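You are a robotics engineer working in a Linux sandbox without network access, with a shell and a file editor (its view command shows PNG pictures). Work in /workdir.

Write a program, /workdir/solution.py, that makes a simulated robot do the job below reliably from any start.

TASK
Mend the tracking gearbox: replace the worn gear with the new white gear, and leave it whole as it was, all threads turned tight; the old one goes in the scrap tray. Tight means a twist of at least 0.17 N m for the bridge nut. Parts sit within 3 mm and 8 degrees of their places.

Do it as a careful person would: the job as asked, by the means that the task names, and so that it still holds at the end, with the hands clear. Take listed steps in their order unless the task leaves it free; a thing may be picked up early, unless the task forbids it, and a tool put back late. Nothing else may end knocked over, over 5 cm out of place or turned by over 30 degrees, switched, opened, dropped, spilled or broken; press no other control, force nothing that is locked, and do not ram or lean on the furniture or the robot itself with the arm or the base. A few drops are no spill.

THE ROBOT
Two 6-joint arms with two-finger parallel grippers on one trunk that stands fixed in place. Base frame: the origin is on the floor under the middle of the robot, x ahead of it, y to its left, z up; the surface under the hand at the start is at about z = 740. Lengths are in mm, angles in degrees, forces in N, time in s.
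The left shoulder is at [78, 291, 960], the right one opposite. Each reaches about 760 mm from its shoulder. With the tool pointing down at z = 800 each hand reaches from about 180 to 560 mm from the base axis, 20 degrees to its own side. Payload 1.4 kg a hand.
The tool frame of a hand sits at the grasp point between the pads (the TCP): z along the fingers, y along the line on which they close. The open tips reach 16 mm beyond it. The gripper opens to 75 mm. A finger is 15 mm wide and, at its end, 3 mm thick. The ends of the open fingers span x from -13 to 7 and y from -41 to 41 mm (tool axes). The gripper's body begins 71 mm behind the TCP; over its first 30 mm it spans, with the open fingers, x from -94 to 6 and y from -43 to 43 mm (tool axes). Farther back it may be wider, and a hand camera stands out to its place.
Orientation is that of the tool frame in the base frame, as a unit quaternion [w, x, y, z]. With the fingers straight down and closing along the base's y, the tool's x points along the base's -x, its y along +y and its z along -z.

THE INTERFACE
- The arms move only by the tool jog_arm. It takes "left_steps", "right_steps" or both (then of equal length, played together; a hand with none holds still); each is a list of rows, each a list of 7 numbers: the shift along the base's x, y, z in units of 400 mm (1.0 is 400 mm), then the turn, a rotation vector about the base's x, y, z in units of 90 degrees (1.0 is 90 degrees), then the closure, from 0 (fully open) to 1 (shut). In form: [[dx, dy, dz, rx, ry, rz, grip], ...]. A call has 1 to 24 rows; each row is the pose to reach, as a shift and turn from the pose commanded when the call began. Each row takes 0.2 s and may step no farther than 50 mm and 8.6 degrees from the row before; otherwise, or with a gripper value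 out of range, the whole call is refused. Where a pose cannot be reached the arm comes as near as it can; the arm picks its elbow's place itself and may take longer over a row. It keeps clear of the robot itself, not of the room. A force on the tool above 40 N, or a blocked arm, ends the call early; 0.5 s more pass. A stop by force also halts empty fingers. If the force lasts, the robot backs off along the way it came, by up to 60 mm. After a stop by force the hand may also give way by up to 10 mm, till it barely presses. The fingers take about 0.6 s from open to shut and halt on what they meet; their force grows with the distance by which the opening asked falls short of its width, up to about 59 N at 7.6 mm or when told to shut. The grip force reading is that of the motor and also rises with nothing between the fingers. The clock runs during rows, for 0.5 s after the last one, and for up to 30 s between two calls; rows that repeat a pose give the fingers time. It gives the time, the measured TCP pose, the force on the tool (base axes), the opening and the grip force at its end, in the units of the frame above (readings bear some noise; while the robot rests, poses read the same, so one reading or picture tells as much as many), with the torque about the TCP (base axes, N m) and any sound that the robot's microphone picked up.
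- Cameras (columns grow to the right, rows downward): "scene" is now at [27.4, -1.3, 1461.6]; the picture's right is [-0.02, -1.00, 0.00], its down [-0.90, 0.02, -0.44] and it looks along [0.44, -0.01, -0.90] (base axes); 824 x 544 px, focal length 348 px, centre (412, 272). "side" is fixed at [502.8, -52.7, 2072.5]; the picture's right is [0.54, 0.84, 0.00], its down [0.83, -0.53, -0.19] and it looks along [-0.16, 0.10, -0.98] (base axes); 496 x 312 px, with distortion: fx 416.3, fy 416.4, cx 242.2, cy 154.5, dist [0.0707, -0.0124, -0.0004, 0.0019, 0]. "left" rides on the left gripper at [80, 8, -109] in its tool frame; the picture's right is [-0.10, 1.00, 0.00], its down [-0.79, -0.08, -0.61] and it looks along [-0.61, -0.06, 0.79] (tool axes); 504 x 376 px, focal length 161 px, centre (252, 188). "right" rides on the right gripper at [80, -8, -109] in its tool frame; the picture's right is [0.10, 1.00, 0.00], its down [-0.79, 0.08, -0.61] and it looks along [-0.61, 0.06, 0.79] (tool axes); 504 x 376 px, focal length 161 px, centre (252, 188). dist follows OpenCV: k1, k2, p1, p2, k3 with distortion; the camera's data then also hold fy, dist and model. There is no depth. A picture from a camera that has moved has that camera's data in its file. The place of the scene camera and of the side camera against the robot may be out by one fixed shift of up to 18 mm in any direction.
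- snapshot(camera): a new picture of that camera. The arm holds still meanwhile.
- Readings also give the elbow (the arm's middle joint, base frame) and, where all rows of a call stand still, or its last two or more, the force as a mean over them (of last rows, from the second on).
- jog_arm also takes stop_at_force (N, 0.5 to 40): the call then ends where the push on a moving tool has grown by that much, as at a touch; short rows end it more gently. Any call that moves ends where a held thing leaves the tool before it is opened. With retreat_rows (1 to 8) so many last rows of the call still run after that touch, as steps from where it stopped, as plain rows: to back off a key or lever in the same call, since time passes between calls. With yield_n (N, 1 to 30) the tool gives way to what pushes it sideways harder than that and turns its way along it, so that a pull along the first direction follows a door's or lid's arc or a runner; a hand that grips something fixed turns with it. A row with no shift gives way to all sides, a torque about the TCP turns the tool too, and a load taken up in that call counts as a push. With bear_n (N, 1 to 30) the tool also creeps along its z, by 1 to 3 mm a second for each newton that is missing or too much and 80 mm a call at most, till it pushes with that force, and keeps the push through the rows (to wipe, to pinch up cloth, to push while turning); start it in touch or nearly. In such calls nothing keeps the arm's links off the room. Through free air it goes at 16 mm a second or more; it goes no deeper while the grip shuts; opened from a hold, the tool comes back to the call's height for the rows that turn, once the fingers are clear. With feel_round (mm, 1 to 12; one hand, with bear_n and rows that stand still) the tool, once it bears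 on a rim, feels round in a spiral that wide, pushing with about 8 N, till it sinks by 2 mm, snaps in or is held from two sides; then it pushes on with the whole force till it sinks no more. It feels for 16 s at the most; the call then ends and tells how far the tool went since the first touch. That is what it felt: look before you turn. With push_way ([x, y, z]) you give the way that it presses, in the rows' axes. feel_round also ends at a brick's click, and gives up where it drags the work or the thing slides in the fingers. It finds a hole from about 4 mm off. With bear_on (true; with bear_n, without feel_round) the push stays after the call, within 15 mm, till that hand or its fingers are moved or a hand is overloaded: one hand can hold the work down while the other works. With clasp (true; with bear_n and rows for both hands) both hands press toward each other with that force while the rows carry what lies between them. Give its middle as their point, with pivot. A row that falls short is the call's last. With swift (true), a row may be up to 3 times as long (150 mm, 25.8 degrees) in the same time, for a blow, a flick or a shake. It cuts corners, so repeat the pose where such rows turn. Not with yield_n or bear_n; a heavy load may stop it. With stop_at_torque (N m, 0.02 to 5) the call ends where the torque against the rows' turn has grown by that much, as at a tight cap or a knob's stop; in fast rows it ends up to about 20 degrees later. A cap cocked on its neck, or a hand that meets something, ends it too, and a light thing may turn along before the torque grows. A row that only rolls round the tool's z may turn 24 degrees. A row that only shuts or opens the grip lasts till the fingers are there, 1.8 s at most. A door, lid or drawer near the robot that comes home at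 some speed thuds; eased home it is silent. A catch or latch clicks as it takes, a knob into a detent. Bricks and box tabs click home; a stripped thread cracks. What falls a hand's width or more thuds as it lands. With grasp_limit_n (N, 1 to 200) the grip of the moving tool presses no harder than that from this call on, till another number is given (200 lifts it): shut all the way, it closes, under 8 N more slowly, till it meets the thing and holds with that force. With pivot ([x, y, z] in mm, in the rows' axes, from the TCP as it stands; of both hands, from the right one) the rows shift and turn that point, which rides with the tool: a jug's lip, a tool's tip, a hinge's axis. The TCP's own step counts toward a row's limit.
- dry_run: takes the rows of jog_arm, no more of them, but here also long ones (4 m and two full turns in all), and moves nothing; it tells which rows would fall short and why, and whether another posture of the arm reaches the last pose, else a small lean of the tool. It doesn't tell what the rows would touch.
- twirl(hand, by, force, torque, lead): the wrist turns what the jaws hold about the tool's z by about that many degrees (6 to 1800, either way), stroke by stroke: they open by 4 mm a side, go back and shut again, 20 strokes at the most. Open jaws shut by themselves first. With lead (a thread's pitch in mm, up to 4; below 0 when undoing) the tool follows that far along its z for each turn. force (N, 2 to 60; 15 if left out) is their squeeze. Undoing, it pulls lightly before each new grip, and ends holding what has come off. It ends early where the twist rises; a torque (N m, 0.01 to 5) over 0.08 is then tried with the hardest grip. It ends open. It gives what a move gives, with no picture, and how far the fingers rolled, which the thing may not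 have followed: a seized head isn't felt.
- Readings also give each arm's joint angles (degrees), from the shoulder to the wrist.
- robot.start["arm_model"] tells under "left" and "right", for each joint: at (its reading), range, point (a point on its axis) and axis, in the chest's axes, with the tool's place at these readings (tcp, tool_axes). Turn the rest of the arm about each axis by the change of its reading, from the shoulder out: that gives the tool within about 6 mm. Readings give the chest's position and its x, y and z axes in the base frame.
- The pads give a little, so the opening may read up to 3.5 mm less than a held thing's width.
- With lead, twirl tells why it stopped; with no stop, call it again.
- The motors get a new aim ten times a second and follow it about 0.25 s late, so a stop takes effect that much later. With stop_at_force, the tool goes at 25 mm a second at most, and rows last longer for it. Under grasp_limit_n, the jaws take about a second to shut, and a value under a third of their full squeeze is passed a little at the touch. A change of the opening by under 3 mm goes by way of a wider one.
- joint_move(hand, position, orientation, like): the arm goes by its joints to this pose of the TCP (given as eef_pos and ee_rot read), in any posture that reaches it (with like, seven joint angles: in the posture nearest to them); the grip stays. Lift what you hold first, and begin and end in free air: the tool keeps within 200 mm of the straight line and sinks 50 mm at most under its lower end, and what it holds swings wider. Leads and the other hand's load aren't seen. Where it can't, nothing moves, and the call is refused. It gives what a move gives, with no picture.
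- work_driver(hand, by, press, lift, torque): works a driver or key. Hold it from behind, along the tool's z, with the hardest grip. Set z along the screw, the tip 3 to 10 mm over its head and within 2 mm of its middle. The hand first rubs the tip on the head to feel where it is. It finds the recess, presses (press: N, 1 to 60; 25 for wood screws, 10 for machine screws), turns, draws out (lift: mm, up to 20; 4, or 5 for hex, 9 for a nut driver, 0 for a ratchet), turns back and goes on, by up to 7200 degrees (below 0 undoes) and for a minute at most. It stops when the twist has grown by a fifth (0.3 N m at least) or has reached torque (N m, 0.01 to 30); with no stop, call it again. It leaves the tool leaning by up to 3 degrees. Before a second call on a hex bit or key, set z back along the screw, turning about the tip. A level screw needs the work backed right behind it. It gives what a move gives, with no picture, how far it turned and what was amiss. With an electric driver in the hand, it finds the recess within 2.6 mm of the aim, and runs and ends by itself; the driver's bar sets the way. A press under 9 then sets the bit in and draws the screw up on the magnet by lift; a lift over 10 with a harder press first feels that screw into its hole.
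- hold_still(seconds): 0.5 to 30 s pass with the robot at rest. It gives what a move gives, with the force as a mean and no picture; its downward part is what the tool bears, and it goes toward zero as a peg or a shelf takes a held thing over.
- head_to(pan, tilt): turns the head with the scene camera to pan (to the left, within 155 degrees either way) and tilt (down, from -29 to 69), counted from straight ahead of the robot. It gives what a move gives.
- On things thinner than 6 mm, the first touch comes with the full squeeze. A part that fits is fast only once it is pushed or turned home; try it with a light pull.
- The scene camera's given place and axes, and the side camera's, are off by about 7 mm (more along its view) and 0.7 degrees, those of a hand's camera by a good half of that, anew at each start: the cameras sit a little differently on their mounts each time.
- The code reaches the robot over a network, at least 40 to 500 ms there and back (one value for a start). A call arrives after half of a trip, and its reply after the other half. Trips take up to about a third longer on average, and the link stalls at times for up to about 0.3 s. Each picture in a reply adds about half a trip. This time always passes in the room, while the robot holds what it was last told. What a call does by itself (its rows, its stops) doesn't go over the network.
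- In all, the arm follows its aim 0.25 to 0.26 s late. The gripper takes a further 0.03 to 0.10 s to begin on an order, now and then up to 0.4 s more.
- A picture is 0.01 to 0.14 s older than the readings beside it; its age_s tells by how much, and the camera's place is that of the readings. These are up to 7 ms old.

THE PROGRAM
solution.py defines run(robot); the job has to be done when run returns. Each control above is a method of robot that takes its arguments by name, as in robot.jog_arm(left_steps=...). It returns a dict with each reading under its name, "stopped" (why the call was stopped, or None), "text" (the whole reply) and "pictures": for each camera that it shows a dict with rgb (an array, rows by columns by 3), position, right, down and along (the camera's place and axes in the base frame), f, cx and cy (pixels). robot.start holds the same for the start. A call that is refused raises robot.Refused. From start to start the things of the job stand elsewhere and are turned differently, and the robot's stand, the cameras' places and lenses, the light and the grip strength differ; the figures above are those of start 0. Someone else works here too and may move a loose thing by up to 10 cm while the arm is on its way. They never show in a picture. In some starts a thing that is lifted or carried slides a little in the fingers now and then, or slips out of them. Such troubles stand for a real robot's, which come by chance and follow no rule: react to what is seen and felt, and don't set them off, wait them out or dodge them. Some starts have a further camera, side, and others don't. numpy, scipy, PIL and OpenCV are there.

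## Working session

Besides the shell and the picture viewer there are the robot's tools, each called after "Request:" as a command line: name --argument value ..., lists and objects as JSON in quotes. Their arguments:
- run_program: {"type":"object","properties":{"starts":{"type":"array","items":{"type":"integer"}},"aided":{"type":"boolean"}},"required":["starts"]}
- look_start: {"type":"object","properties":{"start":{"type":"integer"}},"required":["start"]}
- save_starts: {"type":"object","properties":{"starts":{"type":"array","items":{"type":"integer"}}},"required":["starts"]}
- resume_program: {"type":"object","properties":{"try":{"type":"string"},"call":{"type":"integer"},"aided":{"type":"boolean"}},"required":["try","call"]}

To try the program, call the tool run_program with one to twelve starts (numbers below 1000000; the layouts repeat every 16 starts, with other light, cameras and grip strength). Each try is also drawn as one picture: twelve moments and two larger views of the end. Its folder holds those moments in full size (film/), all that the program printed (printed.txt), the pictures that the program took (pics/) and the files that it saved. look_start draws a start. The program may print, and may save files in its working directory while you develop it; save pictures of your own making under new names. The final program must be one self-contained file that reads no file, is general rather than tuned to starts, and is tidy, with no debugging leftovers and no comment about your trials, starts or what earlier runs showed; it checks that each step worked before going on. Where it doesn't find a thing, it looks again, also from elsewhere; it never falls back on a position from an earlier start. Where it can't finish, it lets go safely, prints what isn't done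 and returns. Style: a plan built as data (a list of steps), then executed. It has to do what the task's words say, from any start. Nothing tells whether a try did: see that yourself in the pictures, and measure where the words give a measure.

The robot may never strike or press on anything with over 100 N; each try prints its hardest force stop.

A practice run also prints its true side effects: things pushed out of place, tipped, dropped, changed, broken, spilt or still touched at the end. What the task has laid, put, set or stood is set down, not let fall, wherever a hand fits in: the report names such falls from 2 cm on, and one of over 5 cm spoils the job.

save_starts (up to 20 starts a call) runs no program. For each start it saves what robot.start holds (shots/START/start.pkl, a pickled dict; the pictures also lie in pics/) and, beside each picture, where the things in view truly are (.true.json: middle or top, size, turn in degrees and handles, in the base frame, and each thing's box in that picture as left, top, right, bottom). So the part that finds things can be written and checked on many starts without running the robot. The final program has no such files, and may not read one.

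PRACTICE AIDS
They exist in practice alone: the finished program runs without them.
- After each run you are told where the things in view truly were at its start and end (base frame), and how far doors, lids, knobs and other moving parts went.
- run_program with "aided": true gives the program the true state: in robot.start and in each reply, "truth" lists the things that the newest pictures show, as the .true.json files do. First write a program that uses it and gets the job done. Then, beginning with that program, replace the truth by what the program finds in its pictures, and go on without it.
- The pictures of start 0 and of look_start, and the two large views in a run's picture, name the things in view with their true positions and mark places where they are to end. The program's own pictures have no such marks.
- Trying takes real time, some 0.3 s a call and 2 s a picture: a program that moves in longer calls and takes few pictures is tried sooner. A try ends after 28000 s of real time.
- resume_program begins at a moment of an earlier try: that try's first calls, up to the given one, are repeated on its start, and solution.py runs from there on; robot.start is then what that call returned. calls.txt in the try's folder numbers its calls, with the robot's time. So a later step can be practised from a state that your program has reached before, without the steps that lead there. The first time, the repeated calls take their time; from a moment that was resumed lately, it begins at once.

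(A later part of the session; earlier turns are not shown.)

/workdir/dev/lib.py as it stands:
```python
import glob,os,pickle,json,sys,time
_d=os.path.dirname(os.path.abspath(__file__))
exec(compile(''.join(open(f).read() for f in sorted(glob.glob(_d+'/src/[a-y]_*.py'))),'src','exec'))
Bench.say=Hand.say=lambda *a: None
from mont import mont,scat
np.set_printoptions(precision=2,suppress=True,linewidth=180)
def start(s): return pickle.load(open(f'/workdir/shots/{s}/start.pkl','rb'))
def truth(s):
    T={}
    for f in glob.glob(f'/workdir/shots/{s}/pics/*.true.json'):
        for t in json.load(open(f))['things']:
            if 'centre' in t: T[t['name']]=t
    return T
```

```bash
cd /workdir; cat dev/src/e_bench.py
```

```text
# ---------------------------------------------------------------- knowing what is where

class Bench:
    """What is known of the things on the board."""

    def __init__(self, robot):
        self.robot = robot
        self.hands = [Hand(robot, side) for side in ("left", "right")]
        self.table = 740.0
        self.board = self.gearbox = None
        self.scene_error = None  # takes the scene camera's given pose to its true one
        self.seated = {name: 0.0 for name in KINDS if name not in ("white gear", "tray")}  # height over the seat
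        self.lying = {}          # poses of the loose things
        self.hints = {}          # places at which to seek a thing that is lost
        self.kept = {}           # spots kept free for parts that are still to be laid down
        self.hand = None         # the working hand, which alone is out over the board
        self.held = None         # name of the part in that hand
        self.hold = None         # its pose in the tool's frame
        self.taken = None        # the same as expected from gripping it
        self.grip = None         # the grip last tried
        self.snags = Counter()   # how often each grip has failed in the present step
        self.trued = set()       # the hands whose cameras have been measured

    def seat(self, name, height=0.0):
        return self.gearbox @ shift(*KINDS[name].seat) @ shift(z=height)

    def place(self, name):
        """Where a thing is; None if that is not known."""
        if name in self.seated:
            return self.seat(name, np.clip(self.seated[name], 0, KINDS[name].lands or None))
        return self.hand.tool @ self.hold if name == self.held else self.lying.get(name)

    def forget(self, name):
        if self.place(name) is not None:
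            self.hints[name] = [self.place(name)]
        self.seated.pop(name, None)
        self.lying.pop(name, None)
        if self.held == name:
            self.held = None

    def assembly(self, without=()):
        """The chassis with the parts that sit on it; the gears, having play, do not lend their edges."""
        solids = CHASSIS + RESTS
        for name in sorted(set(self.seated) - set(without)):
            part = offset_solids(KINDS[name].solids, (inverse(self.gearbox) @ self.place(name))[:3, 3])
            solids = solids + [s._replace(edges=None) if "gear" in name else s for s in part]
        return solids

    def loose(self, without=()):
        return [(place, KINDS[name].solids) for name, place in self.lying.items() if name not in without]

    def obstacles(self, without=()):
        return [(self.gearbox, self.assembly(without))] + self.loose(without)

    def in_tray(self, place):
        return "tray" in self.lying and np.abs((inverse(self.lying["tray"]) @ place)[:2, 3]).max() < 30

    def supports(self, name):
        """All that a thing could lie on."""
        return self.obstacles([name] if name != "tray" else KINDS) + [(self.board, [BOARD, TABLE])]

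    def gap_round(self, name, place):
        """How far a thing at this pose is from touching anything; below 0 where it would be inside something."""
        return clearance(apply(place, skin(KINDS[name].solids)), self.supports(name))

    def rested(self, name, place):
        """The pose close to this one in which a thing lies flat or on its side, on even ground; or None."""
        solids, axis = KINDS[name].solids, place[:3, 2]
        middle = middle_of(place, solids)
        rest = aligned(place, axis * ((0, 0, 1) if abs(axis[2]) > 0.7 else (1, 1, 0)), middle)
        drops = [drop_from(middle + (x, y, 10), self.supports(name)) for x in (-6, 6) for y in (-6, 6)]
        if max(drops) < min(drops) + 1:
            rest[2, 3] += middle[2] + 10 - min(drops) - lowest(rest, solids)
            if apart(rest, place, solids) < 12 and self.gap_round(name, shift(z=1.5) @ rest) > -1:
                return rest
        return None

    @property
    def safe_height(self):
        """The height at which the tool, with whatever hangs from it, passes over everything."""
        hanging = self.hand.tool[2, 3] - lowest(self.place(self.held), KINDS[self.held].solids) if self.held else 0
        return self.board[2, 3] + STUD_TOP + max(50, hanging + 22)

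    def room_for(self, hand, target):
        """How freely an arm takes a pose and the one at the safe height over it, in degrees to its nearest limit."""
        room = hand.room_at(target)
        return min(room, hand.room_at(shift(z=max(self.safe_height - target[2, 3], 0)) @ target) + 3) if room > 0 else room

    def unsettle(self, mm=0.6, degrees=0.25):
        """The gearbox stands loose, so each touch may have moved it a little."""
        for hand in self.hands:
            hand.truing.unsettle(mm, degrees)


class Watcher(Bench):
    """Keeps that knowledge true with the hand cameras."""

    def look(self, at_gearbox=False):
        """Takes a hand picture; trues the arm on the gearbox and checks the held part in it."""
        view = self.hand.picture()
        if self.held:
            self.check_hold(view)
        if not self.true_up(view, 0.42 if at_gearbox else 0.6) and at_gearbox:
            self.unsettle(4, 1.5)
            if not self.true_up(view, 0.5, wide=True):
                raise Trouble("the gearbox is not where it was")
        return view

    def true_up(self, view, least_share, wide=False):
        """Fits the gearbox to the view, which tells where the working hand truly is."""
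        hand = self.hand
        camera = hand.camera
        back = inverse(camera)
        others = [(back @ place, solids) for place, solids in self.loose()]
        if self.held:
            others.append((inverse(hand.mount) @ self.hold, KINDS[self.held].solids))
        guess, solids, centre = back @ self.gearbox, self.assembly(), inverse(hand.mount)[:3, 3]
        doubt = turned(4 * hand.truing.covariance(hand.joints, hand.play) + spread(1.5, 0.5), back[:3, :3])
        start = view.search(guess, solids) if wide else None
        fit = view.fit(guess, solids, others, centre, doubt, (8, 6, 4, 3, 2.5) if wide else (5, 3, 2.5), start)
        self.say("true", None, fit.matched, round(fit.share, 2), "wide" * wide, difference(self.gearbox @ inverse(fit.frame) @ inverse(hand.mount), hand.tool))
        if fit.matched < 60 or fit.share < least_share:
            return False
        seen = self.gearbox @ inverse(fit.frame) @ inverse(hand.mount)
        noise = np.linalg.inv(fit.information / 1.2 ** 2 + np.linalg.inv(spread(100, 30)))
        hand.truing.learn(hand.joints, hand.play, seen, turned(noise, camera[:3, :3]) + spread(0.1, 0.05))
        return True

    def fit_part(self, view, camera, name, guess, doubt, reaches=(5, 3, 2.5), least=12):
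        """Fits a part near a guessed pose, whose doubt is given in the world's axes.

        Gives its pose and the share of its edges that were found there, or 0 for fewer than least points.
        """
        back, solids = inverse(camera), KINDS[name].solids
        others = [(back @ place, body) for place, body in self.obstacles([name])]
        if self.held not in (None, name):
            others.append((back @ self.place(self.held), KINDS[self.held].solids))
        frame = back @ guess
        fit = view.fit(frame, solids, others, middle_of(frame, solids), turned(doubt, back[:3, :3]), reaches)
        return camera @ fit.frame, fit.share * (fit.matched >= least)

    def has_between_fingers(self, name):
        width = self.grip.width(KINDS[name])
        return abs(self.hand.gap - width) < 3 + 0.05 * width

    def check_grip(self, name):
        if not self.has_between_fingers(name):
            self.forget(name)
            raise Trouble(f"the {name} is not between the fingers")

    def check_hold(self, view):
        """Measures how the held part sits between the fingers, where it may also have slid."""
        hand = self.hand
        self.check_grip(self.held)
        guess = hand.tool @ self.taken
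        (place, share), (slid, slid_share) = (
            self.fit_part(view, hand.camera, self.held, guess, turned(doubt, hand.tool[:3, :3]), reaches, least)
            for doubt, reaches, least in ((spread((1.5, 0.25, 0.5), (0.3, 0.6, 0.4)), (5, 3, 2.5), 12),
                                          (spread((6, 0.25, 4), (0.3, 8, 0.4)), (10, 7, 5, 3, 2.5), 25)))
        self.say("hold", self.held, share, difference(inverse(hand.tool) @ place, self.taken), slid_share, difference(inverse(hand.tool) @ slid, self.taken))
        if slid_share > max(0.65, share + 0.25):
            self.hold = self.taken = inverse(hand.tool) @ slid
        elif share > 0.5:
            self.hold = inverse(hand.tool) @ place

    def fit_on_pin(self, view, name, expected):
        return self.fit_part(view, self.hand.camera, name, self.seat(name, expected), spread((0.4, 0.4, 4), 0.3))

    def height_on_pin(self, view, name, expected):
        """How high over its seat a hand picture shows a part; None if it does not show there."""
        place, share = self.fit_on_pin(view, name, expected)
        self.say("on pin", name, share, difference(place, self.seat(name)))
        return place[2, 3] - self.seat(name)[2, 3] if share > 0.55 else None

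    def fit_lying(self, view, camera, name, guess):
        """Fits a loose thing near a guess; the plate is tried both ways round."""
        rest = self.rested(name, guess)
        doubt = spread((6, 6, 3), (12, 12, 8)) if rest is None else spread((6, 6, 0.7), (0.4, 0.4, 8))
        place, share = self.fit_part(view, camera, name, guess if rest is None else rest, doubt, (7, 5, 3, 2.5))
        if name == "plate":
            other_way = self.fit_part(view, camera, name, place @ pose(turn(np.pi * UP)), doubt)
            if other_way[1] > share + 0.03:
                return other_way
        return place, share

    def confirm(self, view, camera, name, guess):
        """Takes a loose thing's pose from the view if the thing shows near the guess."""
        place, share = self.fit_lying(view, camera, name, guess)
        found = share > (0.52 if KINDS[name].solids[0].round else 0.8)
        if found:
            self.lying[name] = place
        self.say("confirm", name, found, share)
        return found

    def watch(self, name, view):
        """Checks in a hand picture that a loose thing lies where it did; gives by how many mm it is off."""
        before = self.lying[name]
        if not self.confirm(view, self.hand.camera, name, before):
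            self.forget(name)
            raise Trouble(f"the {name} is not where it was")
        return apart(self.lying[name], before, KINDS[name].solids)


class Seeker(Watcher):
    """Finds the things at the start, and again when they have been moved or have fallen."""
    LOOKOUTS = [(x, y) for y in (-190, 190, -60, 60) for x in (-70, 100)]
    HEIGHTS = np.array([8.0, 27.0, 45.0, 85.0])  # flat on the board, on edge, on the chassis, on top of the gearbox

    def sightings(self, view, camera, name, centre=None, span=400):
        """Level poses, at the centre's height, where a view has a thing's colour in about its shape."""
        centre = apply(self.board, (BOARD.x, 0, 0)) if centre is None else centre
        return colour_peaks(view, camera, KINDS[name].solids, centre, span, self.obstacles([name]), self.board)

    def rest(self, hand):
        """Brings a hand back beside the board."""
        height = hand.tool[2, 3] if self.board is None else self.safe_height
        hand.travel(pose(pointing_down(0, 10), (240, 305 * hand.sign, self.table + 240)), height)
        if self.hand is hand and not self.held:
            self.hand = None

    def scene(self):
        return View(self.robot.snapshot(camera="scene")["pictures"]["scene"])

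    def survey(self):
        """With both hands out of the way, finds the gearbox, the tray and the new gear."""
        for hand in self.hands:
            self.rest(hand)
        self.gearbox = np.eye(4)
        for head in (None, (0, 54), (15, 60), (-15, 60)):
            if head:
                self.robot.head_to(pan=head[0], tilt=head[1])
            view = self.scene()
            fit = find_gearbox(view, self.assembly(), self.table)
            if fit:
                break
        else:
            raise Trouble("the gearbox was not found")
        self.board = self.gearbox = level(view.given @ fit.frame)
        self.scene_error = self.gearbox @ inverse(view.given @ fit.frame)
        for hand in self.hands:
            hand.truing.centre = self.gearbox[:3, 3]
        camera = self.scene_error @ view.given
        for name in ("tray", "white gear"):
            self.hints[name] = self.sightings(view, camera, name)
            if not any(self.confirm(view, camera, name, guess) for guess in self.hints[name]):
                self.locate(name)

    def review(self):
        """The scene camera finds the gearbox anew and gives hints for the things that are lost."""
        view = self.scene()
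        camera = self.scene_error @ view.given
        guess, solids = inverse(camera) @ self.gearbox, self.assembly()
        doubt = turned(spread((40, 40, 0.5), (0.2, 0.2, 15)), guess[:3, :3])
        others = [(inverse(camera) @ place, body) for place, body in self.loose()]
        fit = max((view.fit(guess, solids, others, guess[:3, 3], doubt, (5, 4, 3, 2.5, 2), start)
                   for start in (guess, view.search(guess, solids, 60, range(-16, 17, 4), (1,)))),
                  key=lambda fit: fit.matched)
        self.say("review", None, fit.matched, round(fit.share, 2), difference(camera @ fit.frame, self.gearbox))
        if fit.share > 0.55:
            if np.linalg.norm(difference(camera @ fit.frame, self.gearbox) * (1, 1, 0, 0, 0, POSTS[0])) > 15:
                self.gearbox = level(camera @ fit.frame)
                self.unsettle(4, 1.5)
            else:
                camera = self.gearbox @ inverse(fit.frame)
        for name in KINDS:
            if self.place(name) is None:
                self.hints[name] = self.hints.get(name, [])[:1] + self.sightings(view, camera, name)

    def hover(self, target):
        """Takes the working hand to a pose, or as near to it as the arm goes freely and clear of everything."""
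        hand = self.hand
        for _ in range(40):
            outward = target[:2, 3] - hand.chain.points[0, :2]
            points = apply(target, hand_points(hand.OPEN))
            if clearance(points, self.obstacles()) < (45 if self.held else 15):
                target[2, 3] += 10
            elif points[:, 0].min() < BODY_FRONT or clearance(points, [(self.board, BEHIND_BOARD)]) < 15:
                target[0, 3] += 10 * np.sign(self.board[0, 3] - target[0, 3])
            elif self.room_for(hand, target) < 10:
                target[:2, 3] += 0.06 * outward * (330 / np.linalg.norm(outward) - 1)
            else:
                break
        if not self.held:
            hand.closure = 0.0
        hand.travel(target, self.safe_height)

    def call_up(self, hand):
        """Makes this the working hand; the first time, it learns its camera and its arm."""
        if self.hand not in (None, hand):
            self.rest(self.hand)
        self.hand = hand
        if hand.side in self.trued:
            return
        seen = 0
        for ahead, aside, yaw, lean in ((-10, 50, -10, 12), (-30, 40, -55, 25), (-20, 80, 25, 20)):
            self.hover(pose(pointing_down(yaw * hand.sign, lean), apply(self.gearbox, (ahead, aside * hand.sign, 150))))
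            view = hand.picture()
            if not seen:
                hand.mount = find_mount([view], [hand.gap], hand.mount)[0]
            seen += self.true_up(view, 0.55, wide=True)
        if seen < 2:
            raise Trouble(f"the {hand.side} hand's camera did not find the gearbox")
        self.trued.add(hand.side)

    def peer_at(self, point, distance, aside=0):
        """Takes a picture of a point with the handier hand, its fingers pointing there from that far off."""
        place = shift(*point)
        if not self.held:
            self.call_up(min(self.hands, key=lambda hand: abs(hand.reach(place) - 350) - 60 * (hand is self.hand)))
        hand = self.hand
        targets = [pose(pointing_down(hand.bearing(place), lean) @ turn(-np.radians(aside) * UP), point) @ shift(z=-distance)
                   for lean in range(10, 35, 4)]
        self.hover(next((target for target in targets if self.room_for(hand, target) > 10), targets[-1]))
        return self.look()

    def has_free_pin(self, name):
        return KINDS[name].seat not in [None] + [KINDS[other].seat for other in self.seated]

    def hunt(self, view, name, centre, span):
        """The likeliest pose of a thing in a hand picture, whichever way up it lies, after its score (2 is perfect)."""
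        camera, solids, known = self.hand.camera, KINDS[name].solids, self.obstacles([name])
        heights, options = self.board[2, 3] + self.HEIGHTS, [(0.0, None)]
        if self.has_free_pin(name):
            place, share = self.fit_on_pin(view, name, KINDS[name].lands / 2)
            options.append((Patch(view, camera, solids, place, known).score(place) + share, place))
        for height in heights - self.HEIGHTS[0] if name == "plate" else centre[2:]:
            for guess in self.sightings(view, camera, name, np.r_[centre[:2], height], span):
                patch = Patch(view, camera, solids, guess, known)
                for start in patch.likeliest(heights) if solids[0].round else [guess]:
                    for near in (start, self.fit_part(view, camera, name, start, spread(12, 15), (8, 5, 3, 2.5))[0]):
                        place, share = self.fit_lying(view, camera, name, near)
                        if abs(self.gap_round(name, place)) < 6:
                            options.append((patch.score(place) + share - 0.15 * (self.rested(name, place) is None), place))
        self.say("hunt", name, view, centre, span, options)
        return max(options, key=lambda option: option[0])

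    def enter(self, name, place):
        """Notes a thing's pose, as sitting on its pin where it does."""
        kind = KINDS[name]
        if self.has_free_pin(name):
            height = place[2, 3] - self.seat(name)[2, 3]
            if apart(place, self.seat(name, height), kind.solids) < 3.5 and place[2, 3] < self.board[2, 3] + kind.pin - 2:
                self.seated[name] = height if height > kind.lands + 2.5 else np.clip(height - 0.3, 0, kind.lands)
                return
        self.lying[name] = place

    def seek_at(self, name, point):
        """Looks for a thing from above a point of the board, then from close by until it is clear or two looks agree."""
        solids, leads = KINDS[name].solids, []
        for close, aside in ((False, 0), (True, 0), (True, 70), (True, -70)):
            score, place = self.hunt(self.peer_at(point, 45 if close else 150, aside), name, point, 70 if close else 400)
            if score > 1:
                agreeing = [earlier for earlier, lead in leads if apart(place, lead, solids) < 6]
                if close and (score > 1.55 or score + sum(agreeing) > 2.2):
                    return self.enter(name, place)
                leads.append((score, place))
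                point = np.r_[place[:2, 3], lowest(place, solids)]
            elif close and not leads:
                return

    def locate(self, name):
        """Where a thing is; if that is not known, it is sought at the likely places, then all over the board."""
        for place in self.hints.get(name, []) + [self.board @ shift(x, y) for x, y in self.LOOKOUTS]:
            if self.place(name) is None:
                self.seek_at(name, np.r_[place[:2, 3], self.board[2, 3]])
        if self.place(name) is None:
            raise Trouble(f"the {name} was not found")
        return self.place(name)
```

```bash
cd /workdir; cat dev/src/c_vision.py
```

```text
# ---------------------------------------------------------------- pictures

def shade(rgb):
    """Two colour ratios and a weak brightness term, all logarithmic, so shadows count for little."""
    log = np.log(np.asarray(rgb, np.float32) + 12)
    red, green, blue = log[..., 0], log[..., 1], log[..., 2]
    return np.stack([red - green, blue - green, 0.12 * red + 0.24 * green + 0.04 * blue], -1)


COLOUR_NAMES = list(COLOURS)
SHADES = shade([COLOURS[name] for name in COLOUR_NAMES])


def likeness(shades, colour):
    """From 0 to 1, how well each shade fits a named colour."""
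    return np.exp(-8 * np.sum((shades - SHADES[COLOUR_NAMES.index(colour)]) ** 2, -1))


def votes_for(shades, colour, expected):
    """From -1 to 1, whether each shade is a named colour rather than the numbered one expected there."""
    sought, behind = SHADES[COLOUR_NAMES.index(colour)], SHADES[expected]
    way, offset = sought - behind, shades - (sought + behind) / 2
    square = np.sum(way ** 2, -1) + 1e-6
    along = np.sum(offset * way, -1) / square
    aside = np.linalg.norm(offset - np.clip(along, -0.5, 1)[..., None] * way, axis=-1)
    votes = np.minimum(np.clip(4 * along, -1, 1), np.clip(3 - aside / 0.12, -0.5, 1)) * np.minimum(square / 0.04, 1)
    glint = (colour == "brass") * (shades[..., 1] < -0.1) * np.clip((shades[..., 2] - 2.03) / 0.1, 0, 1)
    return votes + glint * np.maximum(0.5 - votes, 0)


# frame: the fitted pose in the camera's frame; information: how firmly the edges
# fix it, about centre; matched: edge points that were found; share: their part of all.
Fit = namedtuple("Fit", "frame centre information matched share")


class View:
    """One picture. A body is a pair (pose in the camera's frame, solids)."""

    def __init__(self, picture):
        self.image = np.asarray(picture["rgb"], np.float32)
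        self.shades = shade(self.image)
        woody = (np.abs(self.shades[..., 0] - 0.25) < 0.22) & (self.shades[..., 1] < -0.15)
        if woody.mean() > 0.05:
            self.shades += np.float32([0.19, -0.34, 1.92]) - np.median(self.shades[woody], 0)
        self.focal = picture["f"]
        self.middle = np.array([picture["cx"], picture["cy"]]) - 0.5
        axes = np.array([picture["right"], picture["down"], picture["along"]], float).T
        self.given = pose(turn(turn_of(axes)), picture["position"])
        self.free = np.ones(self.image.shape[:2], np.float32)

    def project(self, points):
        return self.focal * points[..., :2] / np.maximum(points[..., 2:], 1.0) + self.middle

    def rays(self, pixels):
        return np.concatenate([(pixels - self.middle) / self.focal, np.ones(pixels.shape[:-1] + (1,))], -1)

    @staticmethod
    def sample(image, pixels, how=cv2.INTER_CUBIC):
        pixels = pixels.astype(np.float32)
        return cv2.remap(image, pixels[..., 0], pixels[..., 1], how, borderMode=cv2.BORDER_CONSTANT)

    def is_free(self, pixels):
        return self.sample(self.free, pixels[None], cv2.INTER_LINEAR)[0] > 0.99

    def hide(self, hulls, frame):
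        """Leaves out what lies behind these convex pieces."""
        hidden = np.zeros(self.free.shape, np.uint8)
        for hull in hulls:
            pixels = np.clip(self.project(apply(frame, hull)), -4000, 4000)
            cv2.fillConvexPoly(hidden, cv2.convexHull(np.round(pixels).astype(np.int32)), 1)
        self.free[cv2.dilate(hidden, np.ones((5, 5), np.uint8)) > 0] = 0

    def cast(self, bodies, pixels):
        """Depth and colour number of the nearest solid at each pixel; the ground is wood."""
        rays = self.rays(pixels)
        depth, colour = np.full(len(rays), np.inf), np.zeros(len(rays), int)
        for frame, solids in bodies:
            back = inverse(frame)
            local = rays @ back[:3, :3].T
            for solid in solids:
                met = ray_depth(solid, back[:3, 3], local)
                nearer = met < depth
                depth[nearer], colour[nearer] = met[nearer], COLOUR_NAMES.index(solid.colour)
        return depth, colour

    def from_above(self, camera, centre, span, cell):
        """The shades on a level square round the centre, what of it is in view, and its points."""
        steps = np.arange(-span, span + cell / 2, cell)
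        points = centre + np.stack(np.meshgrid(steps, steps, [0.0], indexing="ij"), -1)[:, :, 0]
        pixels = self.project(apply(inverse(camera), points))
        return self.sample(self.shades, pixels, cv2.INTER_LINEAR), self.sample(self.free, pixels, cv2.INTER_LINEAR), points

    def normals(self, frame, edges):
        """Where edge points fall in the picture, and the outward direction there."""
        points = edges[:, :3]
        pixels = self.project(apply(frame, points))
        along = self.project(apply(frame, points + 0.05 * edges[:, 3:6])) - pixels
        outward = self.project(apply(frame, points + 0.05 * edges[:, 6:9])) - pixels
        normal = np.c_[along[:, 1], -along[:, 0]] / (np.linalg.norm(along, axis=1)[:, None] + 1e-12)
        return pixels, normal * np.sign(np.sum(normal * outward, 1))[:, None]

    def measure(self, pixels, normal, contrast, reach):
        """Finds, along each normal, the edge with the expected contrast; gives places and weights."""
        steps = np.arange(-reach - 2, reach + 2.01, 0.25)
        lines = pixels[:, None] + steps[None, :, None] * normal[:, None]
        aside = np.c_[-normal[:, 1], normal[:, 0]][:, None]
        shades, colours = (sum(self.sample(image, lines + k * aside) for k in (-1, 0, 1)) / 3
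                           for image in (self.shades, self.image))
        steps, rows = steps[6:-6], np.arange(len(pixels))
        strength = np.einsum("ijk,ik->ij", shades[:, :-12] - shades[:, 12:],
                             contrast / np.sum(contrast ** 2, 1)[:, None])
        best = np.argmax(np.minimum(strength, 1) * (1 - 0.3 * (steps / reach) ** 2) + 0.2 * strength, 1)
        jump = colours[rows, best] - colours[rows, best + 12]
        slope = np.maximum(np.einsum("ijk,ik->ij", colours[:, 4:-8] - colours[:, 8:-4], jump), 0) ** 2
        offset = steps[best]
        for _ in range(4):
            weight = slope * np.exp(-0.5 * ((steps - offset[:, None]) / 1.2) ** 2) + 1e-9
            offset = (weight * steps).sum(1) / weight.sum(1)
        weight = np.clip((strength[rows, best] - 0.15) / 0.3, 0, 1) * (np.abs(offset) < reach)
        return pixels + offset[:, None] * normal, weight

    def visible_edges(self, frame, solids, others):
        """The body's edge points that should show, with their pixels, normals and contrasts."""
        eye = inverse(frame)[:3, 3]
        edges = np.vstack([outline(solid, eye) for solid in solids if solid.edges])
        pixels, normal = self.normals(frame, edges)
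        depth = apply(frame, edges[:, :3])[:, 2]
        size = np.array(self.free.shape[::-1])
        keep = (depth > 20) & np.all((pixels > 6) & (pixels < size - 7), 1) & self.is_free(pixels)
        points, pixels, normal, depth = edges[keep, :3], pixels[keep], normal[keep], depth[keep]
        probes = np.vstack([pixels + k * normal for k in (-1.3, -0.15, 0.15, 1.5)])
        met, colour = (a.reshape(4, -1) for a in self.cast([(frame, solids)] + list(others), probes))
        contrast = SHADES[colour[1]] - SHADES[colour[2]]
        keep = (np.all(met[1:3] > depth - 3, 0) & (colour[0] == colour[1]) & (colour[2] == colour[3])
                & (np.linalg.norm(contrast, axis=1) > 0.15))
        return points[keep], pixels[keep], normal[keep], contrast[keep]

    def solve(self, frame, guess, centre, doubt, points, found, normal, weight, scale):
        """The pose that brings the points onto their edges, held near the guess by its doubt (a covariance)."""
        stiffness = np.linalg.inv(doubt)
        for _ in range(5):
            seen = apply(frame, points)
            miss = np.sum(normal * (self.project(seen) - found), 1)
            slope = np.c_[normal, -np.sum(normal * seen[:, :2], 1) / seen[:, 2]] * self.focal / seen[:, 2:]
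            jacobian = np.c_[slope, np.cross(seen - centre, slope)]
            trust = weight / (1 + (miss / scale) ** 2)
            information = jacobian.T @ (jacobian * trust[:, None])
            motion = frame @ inverse(guess)
            strayed = np.r_[apply(motion, centre) - centre, turn_of(motion[:3, :3])]
            step = np.linalg.solve(information + stiffness, -jacobian.T @ (trust * miss) - stiffness @ strayed)
            frame = twist(step, centre) @ frame
        matched = int(np.sum((weight > 0.3) & (np.abs(miss) < 1.5 * np.maximum(1, self.focal / seen[:, 2]))))
        return Fit(frame, centre, information, matched, matched / len(points))

    def fit(self, guess, solids, others, centre, doubt, reaches=(5, 3, 2.5), start=None):
        """Fits a body's edges to the picture."""
        fit = Fit(guess if start is None else start, centre, np.zeros((6, 6)), 0, 0.0)
        for reach in reaches:
            points, pixels, normal, contrast = self.visible_edges(fit.frame, solids, others)
            if len(points) < 8:
                return fit._replace(matched=0, share=0.0)
            found, weight = self.measure(pixels, normal, contrast, reach)
            fit = self.solve(fit.frame, guess, centre, doubt, points, found, normal,
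                             weight * self.is_free(found), 0.22 * reach)
        return fit

    def search(self, guess, solids, span=50, angles=(-6, -3, 0, 3, 6), scales=(0.93, 1, 1.07)):
        """A rough pose for a body that may lie up to span pixels from the guess, by its colours."""
        height, width = self.free.shape
        pixels = np.stack(np.meshgrid(np.arange(0, width, 2), np.arange(0, height, 2)), -1) + 0.5
        shape, pad = pixels.shape[:2], span // 2
        depth, colour = (a.reshape(shape) for a in self.cast([(guess, solids)], pixels.reshape(-1, 2)))
        rows, columns = np.nonzero(np.isfinite(depth))
        if len(rows) < 10:
            return guess
        near = cv2.dilate(np.isfinite(depth).astype(np.float32), np.ones((9, 9), np.uint8))
        shades, free = (cv2.resize(a, shape[::-1], interpolation=cv2.INTER_AREA) for a in (self.shades, self.free))
        maps = {c: np.pad((likeness(shades, COLOUR_NAMES[c]) - 0.3) * free, pad) for c in np.unique(colour[near > 0])}
        best, motion = -np.inf, None
        for angle in angles:
            for scale in scales:
                warp, score = cv2.getRotationMatrix2D((columns.mean(), rows.mean()), angle, scale), 0
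                for c, like in maps.items():
                    patch = cv2.warpAffine((colour == c) * near, warp, shape[::-1])
                    score = score + cv2.matchTemplate(like, patch, cv2.TM_CCORR) / np.sqrt(patch.sum() + 20) / scale
                _, top, _, place = cv2.minMaxLoc(score)
                if top > best:
                    best, motion = top, warp + np.c_[np.zeros((2, 2)), np.array(place) - pad]
        some = np.linspace(0, len(rows) - 1, 200).astype(int)
        rows, columns = rows[some], columns[some]
        points = self.rays(pixels[rows, columns]) * depth[rows, columns][:, None]
        target = 2 * np.c_[columns, rows, np.ones(len(rows))] @ motion.T + 0.5

        def misses(step):
            return np.r_[(self.project(apply(twist(step), points)) - target).ravel() / 30, step[:3] / 10, step[3:] / 0.06]
        return twist(least_squares(misses, np.zeros(6)).x) @ guess


def spread(mm, degrees):
    """A pose's covariance from its scatter in place and in turn (one number or three each)."""
    return np.diag(np.r_[np.broadcast_to(mm, 3), np.radians(np.broadcast_to(degrees, 3))] ** 2)


def turned(covariance, rotation):
    both = np.kron(np.eye(2), rotation)
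    return both @ covariance @ both.T


def find_mount(views, gaps, nominal):
    """Where the camera sits on its hand, from the fingers' edges in some of its pictures."""
    guess = inverse(nominal)
    edges = [finger_edges(gap) for gap in gaps]
    shifts = np.stack(np.meshgrid(*[np.arange(-12.0, 12.1)] * 3), -1).reshape(-1, 3)
    score = -3e-4 * len(views) * np.sum(shifts ** 2, 1)
    for view, edge in zip(views, edges):
        normal = view.normals(guess, edge)[1]
        pixels = view.project(apply(guess, edge[:, :3])[None] + shifts[:, None])
        light = cv2.GaussianBlur(view.shades[..., 2], (0, 0), 0.8)
        step = view.sample(light, pixels + 1.8 * normal) - view.sample(light, pixels - 1.8 * normal)
        score += np.clip(step / 0.3, -0.3, 1).mean(1)
    frame = shift(*shifts[score.argmax()]) @ guess
    for reach in (3, 2.5, 2.5):
        columns = []
        for view, edge in zip(views, edges):
            pixels, normal = view.normals(frame, edge)
            found, weight = view.measure(pixels, normal, np.tile([-0.1, 0.15, -0.35], (len(edge), 1)), reach)
            columns.append((edge[:, :3], found, normal, weight))
        fit = views[0].solve(frame, guess, np.zeros(3), spread(4, 0.25),
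                             *(np.concatenate(column) for column in zip(*columns)), 0.5)
        frame = fit.frame
    return inverse(frame), fit.share


def peaks(score, count, apart):
    """The cells of the highest peaks of a map, at least so many cells apart."""
    score, found = score.copy(), []
    for _ in range(count):
        _, top, _, (column, row) = cv2.minMaxLoc(score)
        found.append((top, (row, column)))
        cv2.circle(score, (column, row), int(apart), -1e9, -1)
    return found


def find_gearbox(view, solids, table):
    """The gearbox's pose from the scene camera, starting from its blue and orange gears; or None."""
    shades, free, points = view.from_above(view.given, np.array([420.0, 0, table + 60]), 420, 2)
    blue, orange = (cv2.blur(likeness(shades, colour) * free, (13, 13)) for colour in ("blue", "orange"))
    cool = ((shades[..., 1] > -0.12) & (shades[..., 0] < 0.12) & (shades[..., 2] < 2.0) & (free > 0.9))
    best = None
    for _, cell in peaks(blue * cv2.dilate(orange, np.ones((45, 45), np.uint8)), 3, 30):
        offsets = points[..., :2] - points[cell][:2]
        distance = np.linalg.norm(offsets, axis=-1)
        cloud = offsets[cool & (distance < 135)]
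        if len(cloud) < 100:
            continue
        along = np.linalg.eigh(np.cov(cloud.T))[1][:, 1]
        along *= -np.sign(np.sum((orange * (distance < 70))[..., None] * offsets, (0, 1)) @ along)
        guess = pose(turn(UP * np.arctan2(-along[0], along[1])), (*points[cell][:2], table + 9)) @ shift(y=-SHAFTS[1])
        guess = inverse(view.given) @ guess
        start = view.search(guess, solids, 30, (-12, -8, -4, 0, 4, 8, 12), (1,))
        fit = view.fit(guess, solids, [], guess[:3, 3], turned(spread(25, (0.7, 0.7, 15)), guess[:3, :3]),
                       (5, 4, 3, 2.5, 2), start)
        if fit.share > 0.55 and (best is None or fit.matched > best.matched):
            best = fit
    return best


def colour_peaks(view, camera, solids, centre, span, known, board, count=3):
    """Level poses near the centre and round the board where the picture has a thing's colour in its shape."""
    main = solids[0]
    height = max(s.high for s in solids) / 2 if not main.round else main.high
    shades, free, points = view.from_above(camera, centre + height * UP, span, 2)
    pixels = view.project(apply(inverse(camera), points)).reshape(-1, 2)
    expected = view.cast([(inverse(camera) @ place, body) for place, body in known], pixels)[1]
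    like = (votes_for(shades, main.colour, expected.reshape(free.shape)) * free).astype(np.float32)
    like[inside(SURROUNDS, board, points) < 0] = 0
    steps = 2.0 * np.arange(-int(main.b * 0.71) - 6, int(main.b * 0.71) + 7)
    x, y = np.meshgrid(steps, steps, indexing="ij")
    found = []
    for yaw in np.radians([0] if main.round else np.arange(-90, 90, 6) if main.a != main.b else np.arange(-45, 45, 9)):
        across, along = x * np.cos(yaw) + y * np.sin(yaw), y * np.cos(yaw) - x * np.sin(yaw)
        outside = np.hypot(x, y) - main.a if main.round else np.maximum(abs(across) - main.a, abs(along) - main.b)
        inner, ring = outside < 0, (outside > 3) & (outside < 10)
        score = cv2.filter2D(like, -1, inner / inner.sum() - 0.6 * ring / ring.sum(), borderType=cv2.BORDER_CONSTANT)
        found += [(top, yaw, points[cell] - height * UP) for top, cell in peaks(score, count, main.a)]
    best = []
    for top, yaw, place in sorted(found, key=lambda item: -item[0]):
        if top > -0.15 and all(np.linalg.norm(place - other[:3, 3]) > main.a for other in best):
            best.append(pose(turn(yaw * UP), place))
    return best[:count]


class Patch:
    """The part of a picture round a guessed pose of a thing, to judge other poses by."""

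    def __init__(self, view, camera, solids, guess, known):
        self.view, self.solids, self.back = view, solids, inverse(camera)
        rim = view.project(apply(self.back @ guess, footprint(solids) * (1.7, 1.7 if solids[0].round else 1.2, 1)))
        size = np.array(view.free.shape[::-1])
        low, high = np.clip(rim.min(0) - 8, 0, size - 1), np.clip(rim.max(0) + 8, 1, size)
        step = max(1.0, np.sqrt(np.prod(high - low) / 3000))
        pixels = np.stack(np.meshgrid(*(np.arange(a, b, step) for a, b in zip(low, high))), -1).reshape(-1, 2)
        self.pixels, free = pixels, view.is_free(pixels)
        self.depth, expected = view.cast([(self.back @ place, body) for place, body in known], pixels)
        self.depth[~free] = 0
        self.shades = view.shades[tuple(np.round(pixels).astype(int).clip(0, size - 1).T[::-1])]
        self.votes = votes_for(self.shades, solids[0].colour, expected) * free

    def cover(self, place):
        """The pixels of the thing's faces and of its holes at a pose, and the share of it that is not hidden."""
        depth, colour = self.view.cast([(self.back @ place, self.solids)], self.pixels)
        shown, holes = depth < self.depth, colour == COLOUR_NAMES.index("hole")
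        return shown & ~holes, shown & holes, shown.sum() / max(np.isfinite(depth).sum(), 1)

    def overlap(self, place):
        """From 0 to 1, how well the thing at this pose shows and covers the pixels of its colour, and no others."""
        face, holes, shown = self.cover(place)
        if face.sum() < 20:
            return 0.0
        dark = np.clip((np.median(self.shades[face, 2]) - self.shades[holes, 2]) / 0.25, 0, 1)
        ayes, noes = np.maximum(self.votes, 0), np.maximum(-self.votes, 0)
        return min(shown / 0.7, 1) * (0.85 * ayes[face].sum() / (ayes[~holes].sum() + noes[face].sum() + 1)
                                      + 0.15 * (dark.sum() + 2) / (len(dark) + 4))

    def nut_marks(self, place):
        """A nut's outline is much the same any way up. This rates a pose by where its dark hole shows,
        and by the end that faces the camera: its top looks even, its collar does not."""
        face, holes, _ = self.cover(place)
        if face.sum() < 20:
            return 0.0
        dark = np.clip((np.median(self.shades[face, 2]) - self.shades[:, 2] - 0.1) / 0.15, 0, 1)
        in_hole = (dark[holes].sum() + 0.6) / (dark[face | holes].sum() + 2)
        frame = self.back @ place
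        facing = -frame[:3, 2] @ frame[:3, 3] / np.linalg.norm(frame[:3, 3])
        ring = [(radius * np.cos(angle), radius * np.sin(angle), NUT[0].high if facing > 0 else NUT[0].low)
                for radius in (6, 7.5, 9) for angle in np.radians(np.arange(0, 360, 15))]
        shades = self.view.sample(self.view.shades, self.view.project(apply(frame, ring))[None], cv2.INTER_LINEAR)
        wrong_end = np.clip(0.5 + np.sign(facing) * (np.std(shades[..., 2]) - 0.031) / 0.02, 0, 1)
        return 0.4 * (in_hole - 0.3) - 0.3 * wrong_end * (abs(facing) > 0.45)

    def score(self, place):
        return self.overlap(place) + (self.nut_marks(place) if self.solids is NUT else 0)

    def likeliest(self, heights, count=4):
        """Poses of a round thing, its middle at one of the heights, that cover the patch's colour: flat and askew."""
        camera, ayes = inverse(self.back), np.maximum(self.votes, 0) + 1e-9
        target = ayes @ self.pixels / ayes.sum()
        for _ in range(3):
            near = ayes * np.exp(-4.5 * np.sum(((self.pixels - target) / np.ptp(self.pixels, axis=0)) ** 2, 1))
            target = near @ self.pixels / near.sum()
        ray = camera[:3, :3] @ self.view.rays(target)
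        places = [pose(rotation, camera[:3, 3] + ray * (height - camera[2, 3]) / ray[2]
                       - middle_of(pose(rotation), self.solids)) for rotation in attitudes() for height in heights]
        places.sort(key=self.overlap, reverse=True)
        askew = []
        for place in places:
            if abs(place[2, 2]) < 0.99 and all(place[:3, 2] @ other[:3, 2] < 0.7 for other in askew):
                askew.append(place)
        return [next(place for place in places if way * place[2, 2] > 0.99) for way in (1, -1)] + askew[:count]
```

```bash
cd /workdir; cat dev/show.py; cat dev/src/z_dev.py; cat dev/exp/full.py
```

```text
from lib import *
from PIL import Image,ImageDraw
def load(run): return pickle.load(open(f'/workdir/runs/{run}/log.pkl','rb'))
def pictures(L): return {n:list(r['pictures'].values())[0] for n,name,kw,r in L['log'] if name=='snapshot'}
def overlay(pic,fits,scale=2,guess=False,crop=None):
    v=View(pic); im=Image.fromarray(np.asarray(pic['rgb'],np.uint8)); im=im.resize((im.width*scale,im.height*scale),Image.BICUBIC); d=ImageDraw.Draw(im)
    for f in fits:
        v.free=np.unpackbits(f['free'])[:v.free.size].reshape(v.free.shape).astype(np.float32)
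        S=[Solid(*x) for x in f['solids']]; O=[(T,[Solid(*x) for x in SS]) for T,SS in f['others']]
        for fr,col in ([(f['guess'],(255,0,255))] if guess else [])+[(f['frame'],(0,255,0))]:
            p,px,n,c=v.visible_edges(fr,S,O)
            for a,b in (px+.5)*scale-.5: d.point((round(a),round(b)),fill=col)
    if crop: im=im.crop([c*scale for c in crop])
    return im
if __name__=='__main__':
    import argparse
    ap=argparse.ArgumentParser(); ap.add_argument('run'); ap.add_argument('pics',nargs='*',type=int); ap.add_argument('-s',type=int,default=1); ap.add_argument('-c',type=int,default=3); ap.add_argument('-g',action='store_true'); ap.add_argument('-n',action='store_true'); ap.add_argument('--crop',type=int,nargs=4)
    a=ap.parse_args(); L=load(a.run); P=pictures(L)
    ns=a.pics or list(P)
    print(list(P))
    ims=[overlay(P[n],[] if a.n else [f for f in L['fits'] if f['pic']==n],a.s,a.g,a.crop) for n in ns]
    for f in L['fits']:
        if f['pic'] in ns: print(f['pic'],f['solids'][0][1],f['matched'],round(f['share'],2))
    mont(ims,a.c,labels=ns)
# ---------------------------------------------------------------- dev harness
import pickle, time, os, sys, copy
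np.set_printoptions(precision=1, suppress=True, linewidth=170)
DEV = {"calls": 0, "log": [], "fits": [], "hunts": [], "t0": time.time()}
class Spy:
    def __init__(s, robot): s._r = robot; s.start = robot.start; s.Refused = robot.Refused
    def __getattr__(s, name):
        f = getattr(s._r, name)
        def call(**kw):
            fumble = name == "jog_arm" and DEV.get("fumble") and DEV["fumble"](kw)
            r = f(**kw); DEV["calls"] += 1; DEV["log"].append((DEV["calls"], name, kw, r))
            if fumble: r["stopped"] = "own drop"; print("FUMBLE", DEV["calls"], fumble)
            if name == "dry_run": return r
            if "time" in r: DEV["time"] = r["time"]
            for line in r["text"].split("\n"):
                if not line.startswith(("stops so far", "time:", "left_", "right_", "chest", "head pan", "taken", "left joints", "right joints")): print("   NOTE", DEV["calls"], line[:300])
            if name == "snapshot": DEV["pic"] = DEV["calls"]
            DEV["truth"] = r.get("truth")
            return r
        return call
_fit = View.fit
def _spy_fit(s, guess, solids, others, centre, doubt, *a, **k):
    f = _fit(s, guess, solids, others, centre, doubt, *a, **k)
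    if sys._getframe(2).f_code.co_name != "hunt" and sys._getframe(3).f_code.co_name != "hunt": DEV["fits"].append(dict(pic=DEV.get("pic"), guess=guess, solids=[tuple(x) for x in solids], others=[(T, [tuple(x) for x in S]) for T, S in others], frame=f.frame, centre=centre, doubt=doubt, matched=f.matched, share=f.share, free=np.packbits(s.free > .5)))
    return f
View.fit = _spy_fit
def mark(job, label):
    st = {k: v for k, v in job.__dict__.items() if k not in ("robot", "hands", "hand")}
    st["hand"] = job.hand.side if job.hand else None
    st["snags"] = Counter()
    if st.get("grip"): st["grip"] = (st["grip"].hand.side,) + tuple(st["grip"][1:])
    hs = [dict({k: v for k, v in h.__dict__.items() if k not in ("robot", "chain", "truing")}, _chain=h.chain.__dict__, _truing={k: v for k, v in h.truing.__dict__.items() if k != "chain"}) for h in job.hands]
    pickle.dump((st, hs, DEV["calls"], DEV.get("chassis")), open("state_%d.pkl" % DEV["calls"], "wb"))
    print("MARK %s: call %d, sim %.0f s, real %.0f s" % (label, DEV["calls"], DEV.get("time", 0), time.time() - DEV["t0"]))
def restore(robot, path):
    st, hs, DEV["calls"], DEV["chassis"] = pickle.load(open(path, "rb"))
    job = Job.__new__(Job); job.hints = {}; job.kept = {}; job.__dict__.update(st); job.robot = robot; job.hands = []
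    for d in hs:
        h = Hand.__new__(Hand); h.chain = Chain.__new__(Chain); h.chain.__dict__.update(d.pop("_chain")); h.truing = Truing.__new__(Truing); h.truing.__dict__.update(d.pop("_truing")); h.truing.chain = h.chain
        h.__dict__.update(d); h.robot = robot; job.hands.append(h)
    job.hand = {h.side: h for h in job.hands}.get(st["hand"])
    if st.get("grip"): job.grip = Grip({h.side: h for h in job.hands}[st["grip"][0]], *st["grip"][1:])
    return job
def tell(*names):
    for t in DEV.get("truth") or []:
        if t["name"] in names and "centre" in t: print("   truth", t["name"], t["centre"], t.get("yaw"), t.get("tilt"))
def state(h, label=""):
    r = h.reply; s = h.side
    print("  %-12s t=%.0f tool %s F %s M %s gap %.1f grip %.1f lag %s" % (label, r["time"], h.tool[:3,3], r[s+"_force"], r[s+"_moment"], h.gap, r[s+"_gripper_force"], deg(difference(h.chain.forward(h.joints)[0], h.command))))
TRUE_NAMES = {"left nut": "bridge nut", "right nut": "bridge nut", "plate": "bridge plate", "tray": "scrap tray"}
HALF = {"left nut": 7.4, "right nut": 7.4, "plate": 3, "tray": 12.3}
def truth_of(job, name, place=None):
    T = [t for t in DEV.get("truth") or [] if "centre" in t]
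    for t in T:
        if t["name"] == "gearbox chassis" and DEV.get("chassis") is None: DEV["chassis"] = np.array(t["centre"]) - (0, 0, 45)
        if t["name"] == "gearbox chassis": DEV["now"] = t
    if name is None:
        t = DEV.get("now")
        return "| chassis moved %s yaw %d tilt %d" % (np.array(t["centre"]) - (0, 0, 45) - DEV["chassis"], t["yaw"] + 90, t["tilt"]) if t else ""
    place = job.place(name) if place is None else place
    if DEV.get("chassis") is None: return ""
    if place is None: return "| unknown; true %s" % [(np.array(t["centre"]) - DEV["chassis"], t["tilt"]) for t in T if t["name"] == TRUE_NAMES.get(name, name)]
    origin = np.array(DEV["now"]["centre"]) - (0, 0, 45) if DEV.get("now") else DEV["chassis"]
    mine = apply(inverse(job.gearbox) @ place, (0, 0, HALF.get(name, 9)))
    T = [t for t in T if t["name"] == TRUE_NAMES.get(name, name)]
    if not T: return "| mine %s" % np.round(mine, 1)
    t = min(T, key=lambda t: np.linalg.norm(np.array(t["centre"]) - origin - mine))
    c = np.array(t["centre"]) - origin
    return "| true %s yaw %d tilt %d err %s mytilt %.1f" % (c.astype(int), t["yaw"], t["tilt"], np.round(mine - c, 1), np.degrees(tilt(place)))
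def _say(job, label, name, *words):
    if label == "MARK": return mark(job, "%d %s" % words)
    if label == "TROUBLE": print("TROUBLE", DEV["calls"], repr(words[0])); DEV.setdefault("troubles", []).append((DEV["calls"], str(words[0]))); return mark(job, "trouble")
    if label == "hunt":
        view, centre, span, options = words; score, place = max(options, key=lambda o: o[0])
        DEV["hunts"].append(dict(pic=DEV["pic"], name=name, centre=centre, span=span, free=np.packbits(view.free > .5), camera=job.hand.camera, truth=DEV.get("truth"), chassis=DEV.get("chassis"), options=options,
                                 state={k: copy.deepcopy(getattr(job, k)) for k in ("board", "gearbox", "seated", "lying")}))
        if place is None or score < 1: return print("  %d hunt %s span %d nothing; best %s" % (DEV["calls"], name, span, sorted(round(o[0], 2) for o in options[1:])[-1:]), truth_of(job, name))
        rivals = [o[0] for o in options[1:] if apart(o[1], place, KINDS[name].solids) > 10]
        return print("  %d hunt %s span %d score %.2f rival %.2f" % (DEV["calls"], name, span, score, max(rivals + [0])), truth_of(job, name, place))
    h = job.hand or job.hands[0]; r = h.reply
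    words = [deg(w) if isinstance(w, np.ndarray) and w.shape == (6,) else round(float(w), 2) if isinstance(w, float) else w for w in words]
    print("  %d %s %s" % (DEV["calls"], label, name or ""), *words, "%s gap %.1f Fz %.0f Mz %.2f" % (h.side[0].upper(), h.gap, r[h.side + "_force"][2], r[h.side + "_moment"][2]), truth_of(job, name))
Bench.say = _say
Hand.say = lambda h, label, d: print('  %d %s' % (DEV['calls'], label), deg(d))
def dump():
    for n, name, kw, r in DEV["log"]:
        r.pop("text", None) if not r.get("stopped") else None
    pickle.dump(dict(log=DEV["log"], fits=DEV["fits"], hunts=DEV["hunts"]), open("log.pkl", "wb"))
def deg(v): return np.r_[v[:3], np.degrees(v[3:])]
def start_number(): return int(os.getcwd().split("start")[-1])
import traceback, sys
_run = run
def run(robot):
    out = sys.stdout; sys.stdout = open("trace.txt", "w", buffering=1)
    try: _run(Spy(robot))
    except Exception: traceback.print_exc(file=sys.stdout)
    finally:
        dump(); sys.stdout = out
        print(open("trace.txt").read().strip().split("\n")[-1][:200], DEV.get("time"), DEV.get("troubles"))
```

```bash
cd /workdir/dev; timeout 200 python3 show.py 020_start49 153 169 210 -s 4 -c 3 --crop 200 100 340 260 | tail -8
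```

```text
[5, 9, 12, 15, 19, 22, 25, 28, 32, 36, 40, 44, 48, 52, 56, 60, 64, 69, 73, 79, 82, 87, 93, 97, 100, 104, 107, 110, 113, 118, 123, 127, 132, 136, 141, 145, 149, 153, 157, 161, 165, 169, 174, 179, 183, 188, 192, 199, 202, 206, 210, 213, 219, 222, 227, 232, 235, 241, 244, 249, 253, 256, 262, 265, 270, 273, 276, 283, 286, 291, 297, 310, 317, 323, 328, 333, 339, 344, 348, 352, 356, 371, 374, 379, 383, 390, 393, 410, 414, 422, 426, 430, 434, 443, 447, 452, 456, 461, 464, 473, 479, 482, 486, 489, 492, 502, 505, 510, 513, 517, 520, 525, 529, 533, 537, 541, 545, 549, 553, 557, 561, 564, 589, 592, 613, 621, 624, 628, 631, 634, 651, 655, 658, 662, 665, 669, 673, 677, 681, 686, 690, 695, 700, 704, 708, 712, 715, 737, 740, 756, 764]
153 dark 239 0.73
153 brass 38 0.57
169 dark 250 0.77
169 brass 40 0.6
210 dark 269 0.88
210 brass 59 0.94
```

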